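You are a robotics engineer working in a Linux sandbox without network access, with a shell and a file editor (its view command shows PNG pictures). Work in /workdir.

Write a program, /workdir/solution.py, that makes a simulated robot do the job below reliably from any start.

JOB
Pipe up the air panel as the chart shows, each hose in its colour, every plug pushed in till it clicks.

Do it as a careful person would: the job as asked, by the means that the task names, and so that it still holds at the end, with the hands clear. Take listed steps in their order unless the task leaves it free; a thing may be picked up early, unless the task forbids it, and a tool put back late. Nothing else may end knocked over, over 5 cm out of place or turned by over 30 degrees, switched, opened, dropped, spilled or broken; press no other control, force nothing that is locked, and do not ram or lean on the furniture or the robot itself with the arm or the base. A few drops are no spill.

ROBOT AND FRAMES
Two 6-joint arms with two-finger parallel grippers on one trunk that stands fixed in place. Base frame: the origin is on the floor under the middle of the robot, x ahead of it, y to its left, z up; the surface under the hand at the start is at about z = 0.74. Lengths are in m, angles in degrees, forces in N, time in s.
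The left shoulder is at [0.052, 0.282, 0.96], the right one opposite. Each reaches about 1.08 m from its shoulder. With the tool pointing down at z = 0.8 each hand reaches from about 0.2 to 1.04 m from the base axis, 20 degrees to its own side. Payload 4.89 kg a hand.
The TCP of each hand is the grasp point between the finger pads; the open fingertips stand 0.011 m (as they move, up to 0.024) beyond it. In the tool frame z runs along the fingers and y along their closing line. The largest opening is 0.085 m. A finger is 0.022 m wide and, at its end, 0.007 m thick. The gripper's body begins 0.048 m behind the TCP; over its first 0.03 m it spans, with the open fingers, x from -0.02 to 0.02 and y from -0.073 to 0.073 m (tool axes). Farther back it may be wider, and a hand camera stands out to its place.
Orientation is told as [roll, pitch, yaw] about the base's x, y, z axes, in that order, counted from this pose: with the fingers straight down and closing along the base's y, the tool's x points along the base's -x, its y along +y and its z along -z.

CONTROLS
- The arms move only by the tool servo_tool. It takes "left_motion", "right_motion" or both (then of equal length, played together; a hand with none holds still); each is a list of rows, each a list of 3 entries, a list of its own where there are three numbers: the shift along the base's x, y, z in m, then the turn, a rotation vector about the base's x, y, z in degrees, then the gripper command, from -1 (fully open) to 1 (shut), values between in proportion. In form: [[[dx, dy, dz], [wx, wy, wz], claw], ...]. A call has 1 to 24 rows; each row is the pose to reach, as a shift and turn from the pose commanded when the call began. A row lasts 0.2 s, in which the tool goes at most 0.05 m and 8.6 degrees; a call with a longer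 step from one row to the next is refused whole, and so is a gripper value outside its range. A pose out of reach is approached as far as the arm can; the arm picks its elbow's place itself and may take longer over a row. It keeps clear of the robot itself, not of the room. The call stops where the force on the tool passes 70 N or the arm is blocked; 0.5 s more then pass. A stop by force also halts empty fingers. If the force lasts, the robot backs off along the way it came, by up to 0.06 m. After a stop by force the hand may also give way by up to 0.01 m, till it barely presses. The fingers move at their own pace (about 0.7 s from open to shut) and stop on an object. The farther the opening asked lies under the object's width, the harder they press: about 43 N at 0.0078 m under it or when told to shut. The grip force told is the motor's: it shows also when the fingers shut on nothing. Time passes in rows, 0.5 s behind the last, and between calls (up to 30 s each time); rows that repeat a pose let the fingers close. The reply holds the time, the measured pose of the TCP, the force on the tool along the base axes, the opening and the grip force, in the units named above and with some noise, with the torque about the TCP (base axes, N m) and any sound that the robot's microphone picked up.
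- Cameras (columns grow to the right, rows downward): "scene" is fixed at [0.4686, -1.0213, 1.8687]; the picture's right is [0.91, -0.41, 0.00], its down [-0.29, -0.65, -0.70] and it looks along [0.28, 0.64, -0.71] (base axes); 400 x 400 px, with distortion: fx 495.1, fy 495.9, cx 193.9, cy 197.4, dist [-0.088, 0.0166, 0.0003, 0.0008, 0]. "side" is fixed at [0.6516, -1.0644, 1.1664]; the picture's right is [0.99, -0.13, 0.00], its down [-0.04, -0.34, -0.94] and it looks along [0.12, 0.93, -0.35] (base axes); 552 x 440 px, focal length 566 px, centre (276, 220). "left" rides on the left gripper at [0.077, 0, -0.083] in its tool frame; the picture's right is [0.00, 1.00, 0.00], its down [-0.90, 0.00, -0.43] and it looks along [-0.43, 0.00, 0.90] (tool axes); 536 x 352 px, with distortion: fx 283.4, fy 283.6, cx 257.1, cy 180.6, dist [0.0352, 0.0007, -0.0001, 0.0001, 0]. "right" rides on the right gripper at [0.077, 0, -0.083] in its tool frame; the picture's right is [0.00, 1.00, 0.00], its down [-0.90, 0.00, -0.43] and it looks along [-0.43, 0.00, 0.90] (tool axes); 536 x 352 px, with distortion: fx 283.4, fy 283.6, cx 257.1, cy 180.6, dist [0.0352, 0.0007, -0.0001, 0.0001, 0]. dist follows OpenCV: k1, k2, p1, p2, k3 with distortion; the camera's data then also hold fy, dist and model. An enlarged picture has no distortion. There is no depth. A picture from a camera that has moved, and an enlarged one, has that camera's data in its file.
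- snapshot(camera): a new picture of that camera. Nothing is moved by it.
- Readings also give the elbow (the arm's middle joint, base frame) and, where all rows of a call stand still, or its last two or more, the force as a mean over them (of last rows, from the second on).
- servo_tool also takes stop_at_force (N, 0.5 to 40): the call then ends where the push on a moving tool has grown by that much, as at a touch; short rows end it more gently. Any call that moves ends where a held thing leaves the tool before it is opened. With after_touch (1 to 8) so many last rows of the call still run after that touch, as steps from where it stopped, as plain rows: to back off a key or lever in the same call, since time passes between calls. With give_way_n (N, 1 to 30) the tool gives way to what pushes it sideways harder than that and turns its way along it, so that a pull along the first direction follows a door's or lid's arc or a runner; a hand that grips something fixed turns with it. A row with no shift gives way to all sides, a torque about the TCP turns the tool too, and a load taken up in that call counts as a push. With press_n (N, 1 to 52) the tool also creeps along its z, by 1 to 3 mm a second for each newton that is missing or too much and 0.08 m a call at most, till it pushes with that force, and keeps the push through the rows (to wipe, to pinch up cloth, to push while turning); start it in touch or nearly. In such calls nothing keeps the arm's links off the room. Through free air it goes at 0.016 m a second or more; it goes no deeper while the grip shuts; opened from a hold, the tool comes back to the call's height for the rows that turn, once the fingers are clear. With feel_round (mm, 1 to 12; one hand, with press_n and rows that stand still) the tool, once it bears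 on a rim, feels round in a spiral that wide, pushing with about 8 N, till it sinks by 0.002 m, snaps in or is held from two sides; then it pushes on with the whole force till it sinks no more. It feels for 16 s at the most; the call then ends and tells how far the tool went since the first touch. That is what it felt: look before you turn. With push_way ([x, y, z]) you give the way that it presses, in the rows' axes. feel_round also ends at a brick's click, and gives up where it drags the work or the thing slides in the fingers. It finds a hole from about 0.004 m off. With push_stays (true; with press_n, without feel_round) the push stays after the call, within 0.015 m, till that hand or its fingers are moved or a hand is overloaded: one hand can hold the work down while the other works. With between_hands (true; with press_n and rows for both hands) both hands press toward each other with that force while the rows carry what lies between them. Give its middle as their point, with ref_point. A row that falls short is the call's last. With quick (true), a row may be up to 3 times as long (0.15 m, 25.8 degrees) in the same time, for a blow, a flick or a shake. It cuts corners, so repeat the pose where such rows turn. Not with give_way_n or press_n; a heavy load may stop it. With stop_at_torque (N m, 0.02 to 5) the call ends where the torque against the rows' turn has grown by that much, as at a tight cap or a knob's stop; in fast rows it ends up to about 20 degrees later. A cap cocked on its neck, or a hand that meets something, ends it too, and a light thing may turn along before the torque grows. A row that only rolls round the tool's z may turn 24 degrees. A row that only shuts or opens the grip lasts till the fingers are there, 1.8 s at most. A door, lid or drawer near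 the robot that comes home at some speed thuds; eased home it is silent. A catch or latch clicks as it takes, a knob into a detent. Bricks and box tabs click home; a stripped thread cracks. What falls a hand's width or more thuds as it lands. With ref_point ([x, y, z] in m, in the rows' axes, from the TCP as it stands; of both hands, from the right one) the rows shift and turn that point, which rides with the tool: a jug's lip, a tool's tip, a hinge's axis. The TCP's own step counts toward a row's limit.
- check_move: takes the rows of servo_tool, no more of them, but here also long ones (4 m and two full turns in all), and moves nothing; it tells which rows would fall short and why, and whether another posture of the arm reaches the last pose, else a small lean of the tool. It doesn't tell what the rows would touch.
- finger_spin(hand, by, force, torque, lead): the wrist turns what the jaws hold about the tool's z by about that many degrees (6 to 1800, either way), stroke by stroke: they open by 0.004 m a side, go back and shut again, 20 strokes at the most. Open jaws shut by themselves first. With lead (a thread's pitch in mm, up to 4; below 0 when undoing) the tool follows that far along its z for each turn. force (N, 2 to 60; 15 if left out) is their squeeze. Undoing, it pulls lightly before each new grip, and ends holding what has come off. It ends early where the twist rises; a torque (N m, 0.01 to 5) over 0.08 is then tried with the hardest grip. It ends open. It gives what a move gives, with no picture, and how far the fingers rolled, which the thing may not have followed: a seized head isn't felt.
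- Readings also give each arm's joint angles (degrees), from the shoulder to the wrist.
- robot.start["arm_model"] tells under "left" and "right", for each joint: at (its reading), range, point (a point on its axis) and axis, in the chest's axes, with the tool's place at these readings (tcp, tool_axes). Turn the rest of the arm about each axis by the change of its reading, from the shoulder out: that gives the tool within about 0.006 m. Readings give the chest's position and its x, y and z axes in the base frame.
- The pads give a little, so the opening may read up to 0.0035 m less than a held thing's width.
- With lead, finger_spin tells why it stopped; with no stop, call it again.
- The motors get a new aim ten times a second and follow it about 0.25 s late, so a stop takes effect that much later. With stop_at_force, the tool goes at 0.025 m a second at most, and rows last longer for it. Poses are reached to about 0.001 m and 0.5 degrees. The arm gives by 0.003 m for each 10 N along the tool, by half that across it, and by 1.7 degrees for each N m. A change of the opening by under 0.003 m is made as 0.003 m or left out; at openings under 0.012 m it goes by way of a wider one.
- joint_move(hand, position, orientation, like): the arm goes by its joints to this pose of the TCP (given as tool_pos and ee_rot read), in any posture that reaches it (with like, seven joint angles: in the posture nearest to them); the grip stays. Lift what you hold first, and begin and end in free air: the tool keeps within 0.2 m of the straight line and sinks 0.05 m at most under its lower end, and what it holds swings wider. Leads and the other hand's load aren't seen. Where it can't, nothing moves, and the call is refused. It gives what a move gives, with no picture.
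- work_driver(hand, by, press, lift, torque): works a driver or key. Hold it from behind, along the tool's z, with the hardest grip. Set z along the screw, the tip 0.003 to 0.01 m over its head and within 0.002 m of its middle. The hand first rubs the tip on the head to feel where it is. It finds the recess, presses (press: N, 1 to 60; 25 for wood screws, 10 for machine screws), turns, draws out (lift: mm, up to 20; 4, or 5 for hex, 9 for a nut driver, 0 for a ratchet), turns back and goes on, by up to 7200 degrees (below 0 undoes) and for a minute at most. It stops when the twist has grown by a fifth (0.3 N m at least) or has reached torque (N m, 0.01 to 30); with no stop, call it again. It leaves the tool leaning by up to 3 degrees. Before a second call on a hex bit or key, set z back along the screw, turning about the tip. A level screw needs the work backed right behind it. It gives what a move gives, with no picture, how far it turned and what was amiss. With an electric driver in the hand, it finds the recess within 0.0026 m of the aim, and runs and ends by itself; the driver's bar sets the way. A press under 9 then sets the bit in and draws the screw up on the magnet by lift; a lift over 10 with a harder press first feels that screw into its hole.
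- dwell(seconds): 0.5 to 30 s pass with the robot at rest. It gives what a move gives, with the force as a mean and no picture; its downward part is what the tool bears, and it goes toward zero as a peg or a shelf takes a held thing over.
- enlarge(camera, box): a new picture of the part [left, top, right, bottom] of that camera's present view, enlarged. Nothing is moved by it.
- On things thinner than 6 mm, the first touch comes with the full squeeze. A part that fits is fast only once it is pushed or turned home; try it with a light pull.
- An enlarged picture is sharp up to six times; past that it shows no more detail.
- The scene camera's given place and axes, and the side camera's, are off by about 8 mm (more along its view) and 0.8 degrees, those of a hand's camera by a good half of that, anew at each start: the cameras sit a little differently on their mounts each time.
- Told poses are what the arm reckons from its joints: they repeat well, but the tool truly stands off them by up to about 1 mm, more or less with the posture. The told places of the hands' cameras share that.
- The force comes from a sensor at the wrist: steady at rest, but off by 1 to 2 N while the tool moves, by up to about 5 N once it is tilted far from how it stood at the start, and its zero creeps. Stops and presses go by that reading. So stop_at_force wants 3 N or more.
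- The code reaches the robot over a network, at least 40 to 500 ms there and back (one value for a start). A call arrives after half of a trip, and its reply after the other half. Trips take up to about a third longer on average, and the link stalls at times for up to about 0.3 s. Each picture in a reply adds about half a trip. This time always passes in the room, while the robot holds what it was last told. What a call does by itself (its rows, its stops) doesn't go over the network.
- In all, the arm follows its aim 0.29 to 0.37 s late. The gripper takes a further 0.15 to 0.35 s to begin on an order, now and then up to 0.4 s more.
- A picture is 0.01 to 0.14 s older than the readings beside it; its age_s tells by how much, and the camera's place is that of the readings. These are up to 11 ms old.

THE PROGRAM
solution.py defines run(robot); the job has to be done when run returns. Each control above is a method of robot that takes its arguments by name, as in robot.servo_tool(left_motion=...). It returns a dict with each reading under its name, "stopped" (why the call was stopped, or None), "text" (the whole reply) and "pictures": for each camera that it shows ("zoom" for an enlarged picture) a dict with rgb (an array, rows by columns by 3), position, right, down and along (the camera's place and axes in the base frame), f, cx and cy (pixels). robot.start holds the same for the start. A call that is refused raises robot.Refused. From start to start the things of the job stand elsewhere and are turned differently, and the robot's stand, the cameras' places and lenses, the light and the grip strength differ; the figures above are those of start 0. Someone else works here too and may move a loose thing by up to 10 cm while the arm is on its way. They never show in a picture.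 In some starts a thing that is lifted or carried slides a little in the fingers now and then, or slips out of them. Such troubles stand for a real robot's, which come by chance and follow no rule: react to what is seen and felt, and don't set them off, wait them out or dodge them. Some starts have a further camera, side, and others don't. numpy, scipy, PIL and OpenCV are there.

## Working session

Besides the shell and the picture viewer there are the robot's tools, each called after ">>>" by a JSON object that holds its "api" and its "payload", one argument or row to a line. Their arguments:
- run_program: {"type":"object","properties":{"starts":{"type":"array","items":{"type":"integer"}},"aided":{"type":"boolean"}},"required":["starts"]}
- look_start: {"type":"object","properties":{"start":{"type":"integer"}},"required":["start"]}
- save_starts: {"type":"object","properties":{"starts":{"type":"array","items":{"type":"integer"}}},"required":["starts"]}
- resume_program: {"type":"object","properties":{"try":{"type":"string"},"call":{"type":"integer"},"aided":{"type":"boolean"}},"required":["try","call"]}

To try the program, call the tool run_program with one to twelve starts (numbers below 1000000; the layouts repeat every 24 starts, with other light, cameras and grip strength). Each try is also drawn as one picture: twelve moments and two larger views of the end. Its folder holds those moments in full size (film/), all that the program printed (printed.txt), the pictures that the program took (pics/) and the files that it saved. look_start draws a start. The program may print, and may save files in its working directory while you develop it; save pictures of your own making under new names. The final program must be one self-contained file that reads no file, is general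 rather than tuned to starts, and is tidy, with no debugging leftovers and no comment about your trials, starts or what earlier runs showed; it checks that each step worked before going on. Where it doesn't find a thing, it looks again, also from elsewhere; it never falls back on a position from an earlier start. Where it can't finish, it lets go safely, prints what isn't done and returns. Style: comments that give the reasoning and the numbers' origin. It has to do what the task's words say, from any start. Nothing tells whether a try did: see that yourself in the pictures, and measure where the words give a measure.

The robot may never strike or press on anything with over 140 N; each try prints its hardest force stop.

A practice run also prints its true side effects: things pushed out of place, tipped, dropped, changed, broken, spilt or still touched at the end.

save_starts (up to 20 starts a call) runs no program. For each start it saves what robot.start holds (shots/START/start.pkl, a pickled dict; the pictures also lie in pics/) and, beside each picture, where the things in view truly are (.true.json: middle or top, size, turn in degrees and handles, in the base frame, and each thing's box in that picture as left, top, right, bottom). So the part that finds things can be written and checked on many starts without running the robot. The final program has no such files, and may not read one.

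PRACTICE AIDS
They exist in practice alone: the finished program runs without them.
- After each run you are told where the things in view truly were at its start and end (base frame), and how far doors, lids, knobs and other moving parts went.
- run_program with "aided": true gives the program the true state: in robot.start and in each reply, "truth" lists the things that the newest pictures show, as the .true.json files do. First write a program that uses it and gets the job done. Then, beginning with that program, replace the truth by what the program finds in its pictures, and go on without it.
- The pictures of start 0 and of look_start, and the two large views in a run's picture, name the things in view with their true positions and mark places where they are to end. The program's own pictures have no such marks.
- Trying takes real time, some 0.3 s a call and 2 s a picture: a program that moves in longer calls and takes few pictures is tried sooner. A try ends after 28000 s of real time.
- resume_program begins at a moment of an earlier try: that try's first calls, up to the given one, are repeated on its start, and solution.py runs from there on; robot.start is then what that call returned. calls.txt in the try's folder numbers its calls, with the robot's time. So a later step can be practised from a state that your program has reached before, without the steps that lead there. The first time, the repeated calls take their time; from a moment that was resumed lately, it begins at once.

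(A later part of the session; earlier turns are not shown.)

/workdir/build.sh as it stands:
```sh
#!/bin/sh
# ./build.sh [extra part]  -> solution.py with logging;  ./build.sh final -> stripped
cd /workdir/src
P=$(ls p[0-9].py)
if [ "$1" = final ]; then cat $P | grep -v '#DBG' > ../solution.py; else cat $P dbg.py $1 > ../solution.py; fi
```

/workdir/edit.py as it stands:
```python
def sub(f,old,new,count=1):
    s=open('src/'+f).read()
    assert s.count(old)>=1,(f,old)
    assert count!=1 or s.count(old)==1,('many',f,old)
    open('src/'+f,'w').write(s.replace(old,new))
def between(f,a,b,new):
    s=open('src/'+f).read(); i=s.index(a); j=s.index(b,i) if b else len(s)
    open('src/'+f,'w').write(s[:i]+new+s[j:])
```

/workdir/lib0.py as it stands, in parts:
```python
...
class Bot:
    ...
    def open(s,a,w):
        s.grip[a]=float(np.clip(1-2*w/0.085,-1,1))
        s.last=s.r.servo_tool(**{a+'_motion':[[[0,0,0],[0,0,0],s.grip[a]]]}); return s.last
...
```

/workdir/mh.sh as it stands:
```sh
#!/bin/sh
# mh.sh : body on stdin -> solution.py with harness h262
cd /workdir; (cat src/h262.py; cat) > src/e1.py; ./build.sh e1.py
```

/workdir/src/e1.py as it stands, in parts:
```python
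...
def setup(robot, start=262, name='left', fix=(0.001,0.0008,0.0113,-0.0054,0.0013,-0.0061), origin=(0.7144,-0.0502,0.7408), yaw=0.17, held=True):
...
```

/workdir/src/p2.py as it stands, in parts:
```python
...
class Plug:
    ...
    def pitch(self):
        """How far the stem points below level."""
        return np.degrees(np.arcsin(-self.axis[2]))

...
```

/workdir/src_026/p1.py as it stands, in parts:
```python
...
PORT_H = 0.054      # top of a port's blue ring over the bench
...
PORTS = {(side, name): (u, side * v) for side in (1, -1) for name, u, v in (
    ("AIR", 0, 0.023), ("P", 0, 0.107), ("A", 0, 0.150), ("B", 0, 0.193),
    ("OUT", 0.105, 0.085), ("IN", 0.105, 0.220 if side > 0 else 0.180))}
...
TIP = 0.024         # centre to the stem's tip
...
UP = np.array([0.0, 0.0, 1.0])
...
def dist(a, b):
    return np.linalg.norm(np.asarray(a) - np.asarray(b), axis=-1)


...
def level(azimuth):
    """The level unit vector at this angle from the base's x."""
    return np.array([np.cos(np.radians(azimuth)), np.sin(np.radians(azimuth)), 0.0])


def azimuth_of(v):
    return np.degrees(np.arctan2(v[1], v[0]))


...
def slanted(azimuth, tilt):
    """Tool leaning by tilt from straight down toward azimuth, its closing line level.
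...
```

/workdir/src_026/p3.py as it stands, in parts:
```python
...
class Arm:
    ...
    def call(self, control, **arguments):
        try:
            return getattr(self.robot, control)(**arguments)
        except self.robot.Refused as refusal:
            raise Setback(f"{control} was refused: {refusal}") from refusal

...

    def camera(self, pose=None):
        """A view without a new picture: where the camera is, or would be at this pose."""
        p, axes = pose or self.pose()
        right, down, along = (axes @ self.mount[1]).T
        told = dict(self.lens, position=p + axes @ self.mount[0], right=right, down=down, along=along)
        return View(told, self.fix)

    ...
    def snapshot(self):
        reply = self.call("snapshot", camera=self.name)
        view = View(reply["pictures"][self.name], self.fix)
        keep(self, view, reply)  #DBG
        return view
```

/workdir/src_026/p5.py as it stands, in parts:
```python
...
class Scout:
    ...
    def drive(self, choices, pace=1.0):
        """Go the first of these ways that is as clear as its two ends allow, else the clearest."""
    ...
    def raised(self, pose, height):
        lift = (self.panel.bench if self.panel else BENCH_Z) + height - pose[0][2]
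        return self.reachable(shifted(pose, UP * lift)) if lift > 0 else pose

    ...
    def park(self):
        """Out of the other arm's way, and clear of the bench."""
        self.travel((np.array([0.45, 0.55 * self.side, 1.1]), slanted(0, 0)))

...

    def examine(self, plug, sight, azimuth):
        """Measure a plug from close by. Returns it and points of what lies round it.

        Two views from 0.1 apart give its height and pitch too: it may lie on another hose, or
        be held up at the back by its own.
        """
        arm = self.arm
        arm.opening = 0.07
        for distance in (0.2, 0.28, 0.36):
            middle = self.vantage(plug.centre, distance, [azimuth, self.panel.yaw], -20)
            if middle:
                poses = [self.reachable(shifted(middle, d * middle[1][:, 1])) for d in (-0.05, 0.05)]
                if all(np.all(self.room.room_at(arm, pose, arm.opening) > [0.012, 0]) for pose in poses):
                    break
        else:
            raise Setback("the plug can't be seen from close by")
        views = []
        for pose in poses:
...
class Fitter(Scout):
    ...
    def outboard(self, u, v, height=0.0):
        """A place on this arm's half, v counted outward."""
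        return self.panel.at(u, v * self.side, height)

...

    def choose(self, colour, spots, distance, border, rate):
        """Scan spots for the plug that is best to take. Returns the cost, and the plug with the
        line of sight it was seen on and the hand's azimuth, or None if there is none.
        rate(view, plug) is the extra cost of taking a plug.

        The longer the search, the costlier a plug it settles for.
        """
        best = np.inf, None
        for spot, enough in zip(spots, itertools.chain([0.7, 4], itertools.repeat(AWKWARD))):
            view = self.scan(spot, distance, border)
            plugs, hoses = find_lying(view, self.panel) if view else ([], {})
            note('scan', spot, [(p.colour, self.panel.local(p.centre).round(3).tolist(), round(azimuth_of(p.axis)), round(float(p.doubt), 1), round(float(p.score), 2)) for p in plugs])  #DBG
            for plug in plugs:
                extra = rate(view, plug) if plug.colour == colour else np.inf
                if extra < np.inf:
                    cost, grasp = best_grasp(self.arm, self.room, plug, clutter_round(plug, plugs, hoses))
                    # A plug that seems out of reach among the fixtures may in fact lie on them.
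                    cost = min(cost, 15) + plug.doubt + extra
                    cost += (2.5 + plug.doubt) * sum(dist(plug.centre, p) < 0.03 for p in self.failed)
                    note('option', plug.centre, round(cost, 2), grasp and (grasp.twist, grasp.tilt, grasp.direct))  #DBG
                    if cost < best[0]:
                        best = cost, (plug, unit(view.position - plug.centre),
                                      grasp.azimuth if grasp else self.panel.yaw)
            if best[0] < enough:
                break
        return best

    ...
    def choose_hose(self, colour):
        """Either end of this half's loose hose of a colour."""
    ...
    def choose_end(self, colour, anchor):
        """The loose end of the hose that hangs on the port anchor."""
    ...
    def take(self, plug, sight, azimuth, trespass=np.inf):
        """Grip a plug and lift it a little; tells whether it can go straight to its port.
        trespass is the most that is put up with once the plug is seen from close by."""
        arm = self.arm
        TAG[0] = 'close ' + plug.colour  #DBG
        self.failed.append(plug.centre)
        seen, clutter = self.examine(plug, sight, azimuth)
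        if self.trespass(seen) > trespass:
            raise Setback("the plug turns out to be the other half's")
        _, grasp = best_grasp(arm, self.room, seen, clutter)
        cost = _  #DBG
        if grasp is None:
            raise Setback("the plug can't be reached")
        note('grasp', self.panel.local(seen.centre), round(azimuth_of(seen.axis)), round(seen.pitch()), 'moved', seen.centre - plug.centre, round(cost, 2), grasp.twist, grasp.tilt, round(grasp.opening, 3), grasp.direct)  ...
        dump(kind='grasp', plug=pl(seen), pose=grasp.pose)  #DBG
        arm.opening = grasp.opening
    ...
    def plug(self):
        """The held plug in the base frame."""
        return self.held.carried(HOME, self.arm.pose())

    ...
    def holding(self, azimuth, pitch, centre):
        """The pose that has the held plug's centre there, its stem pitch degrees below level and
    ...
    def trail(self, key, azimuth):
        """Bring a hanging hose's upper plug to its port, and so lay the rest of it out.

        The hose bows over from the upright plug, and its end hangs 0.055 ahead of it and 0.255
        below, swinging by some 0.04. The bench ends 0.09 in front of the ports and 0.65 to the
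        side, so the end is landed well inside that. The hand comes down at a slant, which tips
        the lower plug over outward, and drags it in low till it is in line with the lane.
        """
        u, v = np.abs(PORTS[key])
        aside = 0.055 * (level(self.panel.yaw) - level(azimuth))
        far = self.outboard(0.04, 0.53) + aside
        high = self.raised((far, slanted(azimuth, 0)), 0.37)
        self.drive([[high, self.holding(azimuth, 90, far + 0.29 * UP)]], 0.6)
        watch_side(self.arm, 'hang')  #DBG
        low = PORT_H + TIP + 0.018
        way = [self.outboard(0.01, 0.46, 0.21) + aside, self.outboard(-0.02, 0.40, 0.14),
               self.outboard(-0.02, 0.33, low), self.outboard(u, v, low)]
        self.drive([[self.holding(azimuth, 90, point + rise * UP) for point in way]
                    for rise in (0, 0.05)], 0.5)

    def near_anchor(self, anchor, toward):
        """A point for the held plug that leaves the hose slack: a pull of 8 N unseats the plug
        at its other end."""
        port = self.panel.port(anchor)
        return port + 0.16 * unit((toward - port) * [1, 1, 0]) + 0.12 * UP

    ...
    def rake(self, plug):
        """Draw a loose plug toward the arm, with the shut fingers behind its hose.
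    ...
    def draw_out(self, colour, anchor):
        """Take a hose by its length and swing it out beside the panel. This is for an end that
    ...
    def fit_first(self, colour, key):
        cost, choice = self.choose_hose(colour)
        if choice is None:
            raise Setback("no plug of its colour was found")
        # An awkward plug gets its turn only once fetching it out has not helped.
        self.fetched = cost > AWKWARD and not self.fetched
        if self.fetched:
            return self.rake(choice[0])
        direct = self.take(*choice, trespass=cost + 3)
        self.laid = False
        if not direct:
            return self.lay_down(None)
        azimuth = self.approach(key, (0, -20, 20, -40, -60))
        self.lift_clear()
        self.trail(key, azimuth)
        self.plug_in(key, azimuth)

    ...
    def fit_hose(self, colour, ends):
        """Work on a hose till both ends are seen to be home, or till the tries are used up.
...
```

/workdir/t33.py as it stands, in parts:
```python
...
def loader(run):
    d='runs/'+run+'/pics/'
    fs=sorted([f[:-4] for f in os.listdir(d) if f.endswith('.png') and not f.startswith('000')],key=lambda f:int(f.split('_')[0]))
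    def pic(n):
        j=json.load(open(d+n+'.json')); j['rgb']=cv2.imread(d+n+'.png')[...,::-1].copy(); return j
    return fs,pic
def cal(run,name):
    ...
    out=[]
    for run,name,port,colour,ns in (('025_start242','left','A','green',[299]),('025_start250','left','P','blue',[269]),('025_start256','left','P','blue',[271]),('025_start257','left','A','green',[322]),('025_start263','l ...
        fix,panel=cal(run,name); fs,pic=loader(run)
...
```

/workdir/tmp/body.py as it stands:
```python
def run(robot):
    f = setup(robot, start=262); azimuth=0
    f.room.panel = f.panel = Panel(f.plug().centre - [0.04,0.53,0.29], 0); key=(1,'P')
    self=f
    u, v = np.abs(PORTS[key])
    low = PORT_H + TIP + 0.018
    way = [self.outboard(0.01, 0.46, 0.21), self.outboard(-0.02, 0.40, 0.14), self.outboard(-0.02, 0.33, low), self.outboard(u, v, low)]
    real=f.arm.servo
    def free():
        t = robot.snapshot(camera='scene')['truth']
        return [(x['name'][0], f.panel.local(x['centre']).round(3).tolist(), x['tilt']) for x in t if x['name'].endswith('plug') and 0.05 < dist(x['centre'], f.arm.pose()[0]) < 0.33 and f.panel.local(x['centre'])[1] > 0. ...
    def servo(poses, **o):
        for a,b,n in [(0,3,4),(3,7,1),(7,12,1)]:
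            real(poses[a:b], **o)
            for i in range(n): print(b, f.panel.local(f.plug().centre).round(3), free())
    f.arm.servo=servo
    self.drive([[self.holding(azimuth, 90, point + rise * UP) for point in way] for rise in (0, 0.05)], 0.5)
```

View /workdir/tmp/m.png

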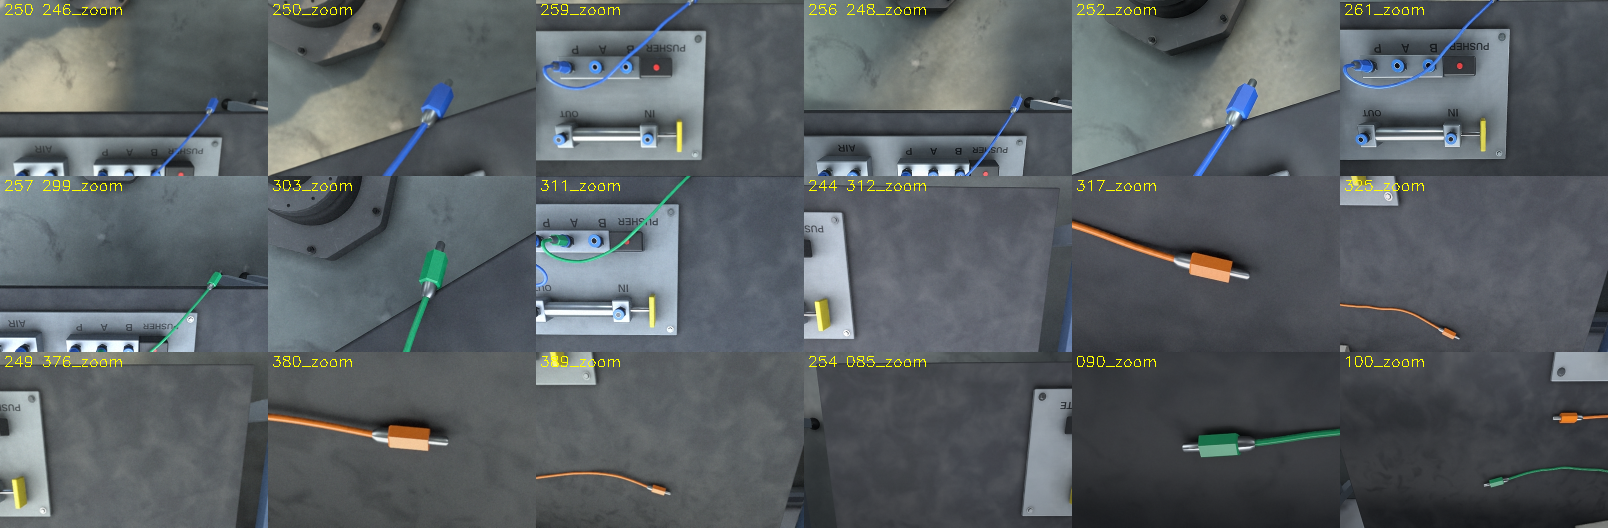

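```bash
cd /workdir; cat > e.py <<'E'
from edit import *
between('p5.py','''        The hose bows over from the upright plug, and its end''','''    def near_anchor''','''        The hose bows over from the upright plug, and its end hangs 0.055 ahead of it with the tip
        0.267 below, swinging by some 0.04. The bench ends 0.09 in front of the ports and 0.65 to
        the side, so the end is landed well inside that. Then the hand comes down at a slant, which
        tips the lower plug over, and drags it in low till it is in line with the lane.
        """
        u, v = np.abs(PORTS[key])
        aside = 0.055 * (level(self.panel.yaw) - level(azimuth))
        far = self.outboard(0.04, 0.53) + aside
        high = self.raised((far, slanted(azimuth, 0)), 0.37)
        landing = [self.holding(azimuth, 90, far + height * UP) for height in (0.29, 0.245)]
        self.drive([[high] + landing], 0.6)
        # A swinging end can bounce off the bench and out past its edge. With the hand still this
        # high it swings back, and is at rest within two of its one-second swings.
        self.arm.wait(1.5)
        low = PORT_H + TIP + 0.018
        way = [self.outboard(0.015, 0.45, 0.21) + aside, self.outboard(-0.02, 0.39, 0.14),
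               self.outboard(-0.02, 0.32, low), self.outboard(u, v, low)]
        self.drive([[self.holding(azimuth, 90, point + rise * UP) for point in way]
                    for rise in (0, 0.05)], 0.5)

''')
sub('p3.py','''    def camera(self, pose=None):''','''    def wait(self, seconds):
        self.call("dwell", seconds=seconds)

    def camera(self, pose=None):''')
sub('p5.py','def examine(self, plug, sight, azimuth):','def examine(self, plug, sight, azimuth, tilt):')
sub('p5.py','[azimuth, self.panel.yaw], -20)','[azimuth, self.panel.yaw], tilt)')
sub('p5.py','''                    cost += (2.5 + plug.doubt) * sum(dist(plug.centre, p) < 0.03 for p in self.failed)
''','''                    cost += (2.5 + plug.doubt) * self.failures(plug)
''')
sub('p5.py','''    def choose(self, colour, spots''','''    def failures(self, plug):
        """How often taking a plug from about this place has gone wrong."""
        return sum(dist(plug.centre, place) < 0.03 for place in self.failed)

    def choose(self, colour, spots''')
sub('p5.py','''        self.failed.append(plug.centre)
        seen, clutter = self.examine(plug, sight, azimuth)
''','''        # Glare on a face can spoil a view, so each new try looks from another angle.
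        tilt = (-20, 5, -35)[self.failures(plug) % 3]
        self.failed.append(plug.centre)
        seen, clutter = self.examine(plug, sight, azimuth, tilt)
''')
E
python3 e.py; sed -n '/def trail(/,/def near_anchor/p' src/p5.py | head -8; ./mh.sh <<'E'
def run(robot):
    f = setup(robot, held=False)
    f.room.filled[1,'P']='blue'
    f.fit_hose('blue', [(1,'P'),(1,'AIR')])
    print(f.room.filled, f.unsure)
    f.park()
E
```

```text
    def trail(self, key, azimuth):
        """Bring a hanging hose's upper plug to its port, and so lay the rest of it out.

        The hose bows over from the upright plug, and its end hangs 0.055 ahead of it with the tip
        0.267 below, swinging by some 0.04. The bench ends 0.09 in front of the ports and 0.65 to
        the side, so the end is landed well inside that. Then the hand comes down at a slant, which
        tips the lower plug over, and drags it in low till it is in line with the lane.
        """
```

>>> {"api": "resume_program", "payload": {
  "try": "026_start262",
  "call": 237
}}

```text
start 262: the program ran to its end; ended at 574 s after 48 calls; force stops 0; side effects: none; picture: runs/039_start262/film.png
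truly, at the start (base frame, m): blue air hose middle [0.905, 0.213, 0.743]; blue plug middle [0.911, 0.045, 0.746], turned -174.0 degrees; blue plug middle [0.899, 0.381, 0.746], turned -172.0 degrees; green air hose middle [0.932, 0.149, 0.743]; green plug middle [0.911, -0.018, 0.746], turned 175.0 degrees; green plug middle [0.954, 0.316, 0.746], turned 176.0 degrees; orange air hose middle [1.021, 0.195, 0.743]; orange plug middle [1.025, 0.027, 0.746], turned -169.0 degrees; orange plug middle [1.016, 0.363, 0.746], turned -169.0 degrees; blue air hose middle [0.894, -0.341, 0.743]; blue plug middle [0.926, -0.177, 0.746], turned 178.0 degrees; blue plug middle [0.862, -0.506, 0.746], turned 178.0 degrees; green air hose middle [1.0, -0.178, 0.743]; green plug middle [0.989, -0.01, 0.746], turned -162.0 degrees; green plug middle [1.011, -0.345, 0.746], turned -160.0 degrees; orange air hose middle [1.023, -0.25, 0.743]
truly, at the end (base frame, m): blue air hose middle [0.731, 0.016, 0.849]; blue plug middle [0.715, -0.027, 0.8], turned 50.0 degrees; blue plug middle [0.715, 0.057, 0.8], turned -1.0 degrees; green air hose middle [0.932, 0.149, 0.743]; green plug middle [0.911, -0.018, 0.746], turned 174.0 degrees; green plug middle [0.954, 0.316, 0.746], turned 176.0 degrees; orange air hose middle [1.021, 0.195, 0.743]; orange plug middle [1.025, 0.027, 0.746], turned -169.0 degrees; orange plug middle [1.016, 0.363, 0.746], turned -169.0 degrees; blue air hose middle [0.736, -0.148, 0.858]; blue plug middle [0.715, -0.073, 0.8], turned 9.0 degrees; blue plug middle [0.715, -0.157, 0.8], turned -180.0 degrees; green air hose middle [0.769, -0.13, 0.86]; green plug middle [0.82, -0.135, 0.8], turned 137.0 degrees; green plug middle [0.715, -0.2, 0.8], turned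 170.0 degrees; orange air hose middle [0.785, -0.223, 0.885]
{(-1, 'P'): 'blue', (-1, 'AIR'): 'blue', (-1, 'A'): 'green', (-1, 'OUT'): 'green', (-1, 'B'): 'orange', (-1, 'IN'): 'orange', (1, 'P'): 'blue', (1, 'AIR'): 'blue'} set()
```

```bash
cd /workdir; python3 - <<'E'
from t33 import *
fs,pic=loader('026_start247'); C=[l.split() for l in open('runs/026_start247/calls.txt')]
pc=[c for c in C if c[3] in('enlarge','snapshot')]
print(pc[fs.index('133_zoom')]); fix,p=cal('026_start247','right')
open('tmp/body.py','w').write(f'''
def run(robot):
    f = setup(robot, start=247, name='right', fix={fix.tolist()}, origin={p.origin.tolist()}, yaw={p.yaw}, held=False)
    f.room.filled.update({{(-1,'P'):'blue',(-1,'AIR'):'blue',(-1,'A'):'green'}})
    for colour, choose in (('green', lambda: f.choose_end('green', (-1,'A'))), ('orange', lambda: f.choose_hose('orange'))):
        cost, choice = choose()
        for tilt in (-20, 5, -35):
            try:
                seen, _ = f.examine(*choice, tilt)
                t = min(robot.snapshot(camera='right')['truth'], key=lambda x: dist(x['centre'], seen.centre))
                print(colour, tilt, ((seen.centre - t['centre'])*1000).round(1), round(azimuth_of(seen.axis)), round(seen.pitch()), t['tilt'])
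            except Setback as s: print(colour, tilt, s)
''')
E
./mh.sh < tmp/body.py
```

```text
['106', '220.5', 's', 'enlarge']
```

>>> {"api": "resume_program", "payload": {
  "try": "026_start247",
  "call": 106,
  "aided": true
}}

```text
start 247: the program ran to its end; ended at 260 s after 32 calls; force stops 0; side effects: none; picture: runs/040_start247/film.png
truly, at the start (base frame, m): blue air hose middle [0.975, 0.181, 0.743]; blue plug middle [0.952, 0.018, 0.746], turned -168.0 degrees; blue plug middle [1.042, 0.334, 0.746], turned 156.0 degrees; green air hose middle [0.969, 0.264, 0.744]; green plug middle [1.007, 0.101, 0.746], turned -150.0 degrees; green plug middle [0.933, 0.427, 0.746], turned -167.0 degrees; orange air hose middle [1.048, 0.197, 0.743]; orange plug middle [1.013, 0.033, 0.746], turned 165.0 degrees; orange plug middle [1.083, 0.361, 0.746], turned 165.0 degrees; blue air hose middle [0.92, -0.302, 0.743]; blue plug middle [0.927, -0.134, 0.746], turned -174.0 degrees; blue plug middle [0.912, -0.47, 0.746], turned -174.0 degrees; green air hose middle [1.033, -0.187, 0.743]; green plug middle [1.002, -0.022, 0.746], turned -157.0 degrees; green plug middle [1.064, -0.352, 0.746], turned -159.0 degrees; orange air hose middle [0.906, -0.218, 0.743]
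truly, at the end (base frame, m): blue air hose middle [0.975, 0.181, 0.743]; blue plug middle [0.952, 0.018, 0.746], turned -168.0 degrees; blue plug middle [1.042, 0.334, 0.746], turned 156.0 degrees; green air hose middle [0.969, 0.264, 0.744]; green plug middle [1.007, 0.101, 0.746], turned -150.0 degrees; green plug middle [0.933, 0.427, 0.746], turned -167.0 degrees; orange air hose middle [1.048, 0.197, 0.743]; orange plug middle [1.013, 0.033, 0.746], turned 165.0 degrees; orange plug middle [1.083, 0.361, 0.746], turned 165.0 degrees; blue air hose middle [0.739, -0.092, 0.854]; blue plug middle [0.715, -0.023, 0.8], turned 27.0 degrees; blue plug middle [0.715, -0.107, 0.8], turned -150.0 degrees; green air hose middle [0.777, -0.212, 0.793]; green plug middle [0.715, -0.15, 0.8], turned 30.0 degrees; green plug middle [0.803, -0.358, 0.748], turned -6.0 degrees; orange air hose middle [0.903, -0.217, 0.743]
green -20 the plug is not where it was seen
green 5 [-0.8  4.8  0.6] -90 9 87
green -35 the plug is not where it was seen
orange -20 [ 80.  -20.9  -1.7] -98 0 87
orange 5 [ 80.  -20.7  -1.7] -98 0 87
orange -35 [ 79.9 -21.2  -1.7] -98 0 87
```

```bash
cd /workdir; cat > e.py <<'E'
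from edit import *
sub('p5.py','''        if self.fetched:
            return self.rake(choice[0])
''','''        if self.fetched:
            print(f"The {colour} hose is hard to get at; raking it in")
            return self.rake(choice[0])
''')
sub('p5.py','''        if self.fetched:
            return self.draw_out(colour, anchor)
''','''        if self.fetched:
            print(f"The {colour} hose's loose end can't be taken where it is; drawing it out")
            return self.draw_out(colour, anchor)
''')
E
python3 e.py; ./build.sh final; python3 chk.py; diff final_026.py solution.py
```

```text
lines 2003 long []
once []
undefined set()
attrs never read set()
['"""A plug\'s pose. The columns of axes run to the stem\'s tip, to a corner and to a flat."""', '"""Whether a hose runs from one point to the other. Gaps as long as a ferrule are bridged.', 'def run(robot):']
833,834c833,835
<     Many guesses grow side by side, each bending no tighter than the hose can, and those that
<     lie on its colour in all the views live on. So it is followed behind things and across itself.
---
>     Many guesses grow side by side, and those that lie on its colour in all the views and bend
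>     least live on. So it is followed behind things and across itself. Its tightest bend, under
>     the weight of a hanging plug, has a radius of about 0.015.
840,841c841,842
<         parents = np.repeat(np.arange(len(paths)), 12000 // len(paths))
<         bent = unit(ways[parents] + dice.normal(0, step / 0.03, (len(parents), 3)))
---
>         parents = np.repeat(np.arange(len(paths)), 30000 // len(paths))
>         bent = unit(ways[parents] + dice.normal(0, step / 0.015, (len(parents), 3)))
844c845,847
<         totals = totals[parents] + np.log(tints + 0.06).mean(0) - 0.8 * dist(bent, ways[parents]) ** 2
---
>         # Doubling back along itself must not pay.
>         tints *= dist(paths[parents, :-2], points[:, None]).min(1, initial=1) > step
>         totals = totals[parents] + np.log(tints + 0.06).mean(0) - 0.5 * dist(bent, ways[parents]) ** 2
847c850
<         kept = order[np.sort(np.unique((points[order] / 0.002).round(), axis=0, return_index=True)[1])[:400]]
---
>         kept = order[np.sort(np.unique((points[order] / 0.002).round(), axis=0, return_index=True)[1])[:1000]]
959a963,965
>     def wait(self, seconds):
>         self.call("dwell", seconds=seconds)
> 
1339c1345
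<     def examine(self, plug, sight, azimuth):
---
>     def examine(self, plug, sight, azimuth, tilt):
1348c1354
<             middle = self.vantage(plug.centre, distance, [azimuth, self.panel.yaw], -20)
---
>             middle = self.vantage(plug.centre, distance, [azimuth, self.panel.yaw], tilt)
1411a1418,1421
>     def failures(self, plug):
>         """How often taking a plug from about this place has gone wrong."""
>         return sum(dist(plug.centre, place) < 0.03 for place in self.failed)
> 
1429c1439
<                     cost += (2.5 + plug.doubt) * sum(dist(plug.centre, p) < 0.03 for p in self.failed)
---
>                     cost += (2.5 + plug.doubt) * self.failures(plug)
1481a1492,1493
>         # Glare on a face can spoil a view, so each new try looks from another angle.
>         tilt = (-20, 5, -35)[self.failures(plug) % 3]
1483c1495
<         seen, clutter = self.examine(plug, sight, azimuth)
---
>         seen, clutter = self.examine(plug, sight, azimuth, tilt)
1572,1575c1584,1587
<         The hose bows over from the upright plug, and its end hangs 0.055 ahead of it and 0.255
<         below, swinging by some 0.04. The bench ends 0.09 in front of the ports and 0.65 to the
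<         side, so the end is landed well inside that. The hand comes down at a slant, which tips
<         the lower plug over outward, and drags it in low till it is in line with the lane.
---
>         The hose bows over from the upright plug, and its end hangs 0.055 ahead of it with the tip
>         0.267 below, swinging by some 0.04. The bench ends 0.09 in front of the ports and 0.65 to
>         the side, so the end is landed well inside that. Then the hand comes down at a slant, which
>         tips the lower plug over, and drags it in low till it is in line with the lane.
1581c1593,1597
<         self.drive([[high, self.holding(azimuth, 90, far + 0.29 * UP)]], 0.6)
---
>         landing = [self.holding(azimuth, 90, far + height * UP) for height in (0.29, 0.245)]
>         self.drive([[high] + landing], 0.6)
>         # A swinging end can bounce off the bench and out past its edge. With the hand still this
>         # high it swings back, and is at rest within two of its one-second swings.
>         self.arm.wait(1.5)
1583,1584c1599,1600
<         way = [self.outboard(0.01, 0.46, 0.21) + aside, self.outboard(-0.02, 0.40, 0.14),
<                self.outboard(-0.02, 0.33, low), self.outboard(u, v, low)]
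---
>         way = [self.outboard(0.015, 0.45, 0.21) + aside, self.outboard(-0.02, 0.39, 0.14),
>                self.outboard(-0.02, 0.32, low), self.outboard(u, v, low)]
1871a1888
>             print(f"The {colour} hose is hard to get at; raking it in")
1885a1903
>             print(f"The {colour} hose's loose end can't be taken where it is; drawing it out")
```

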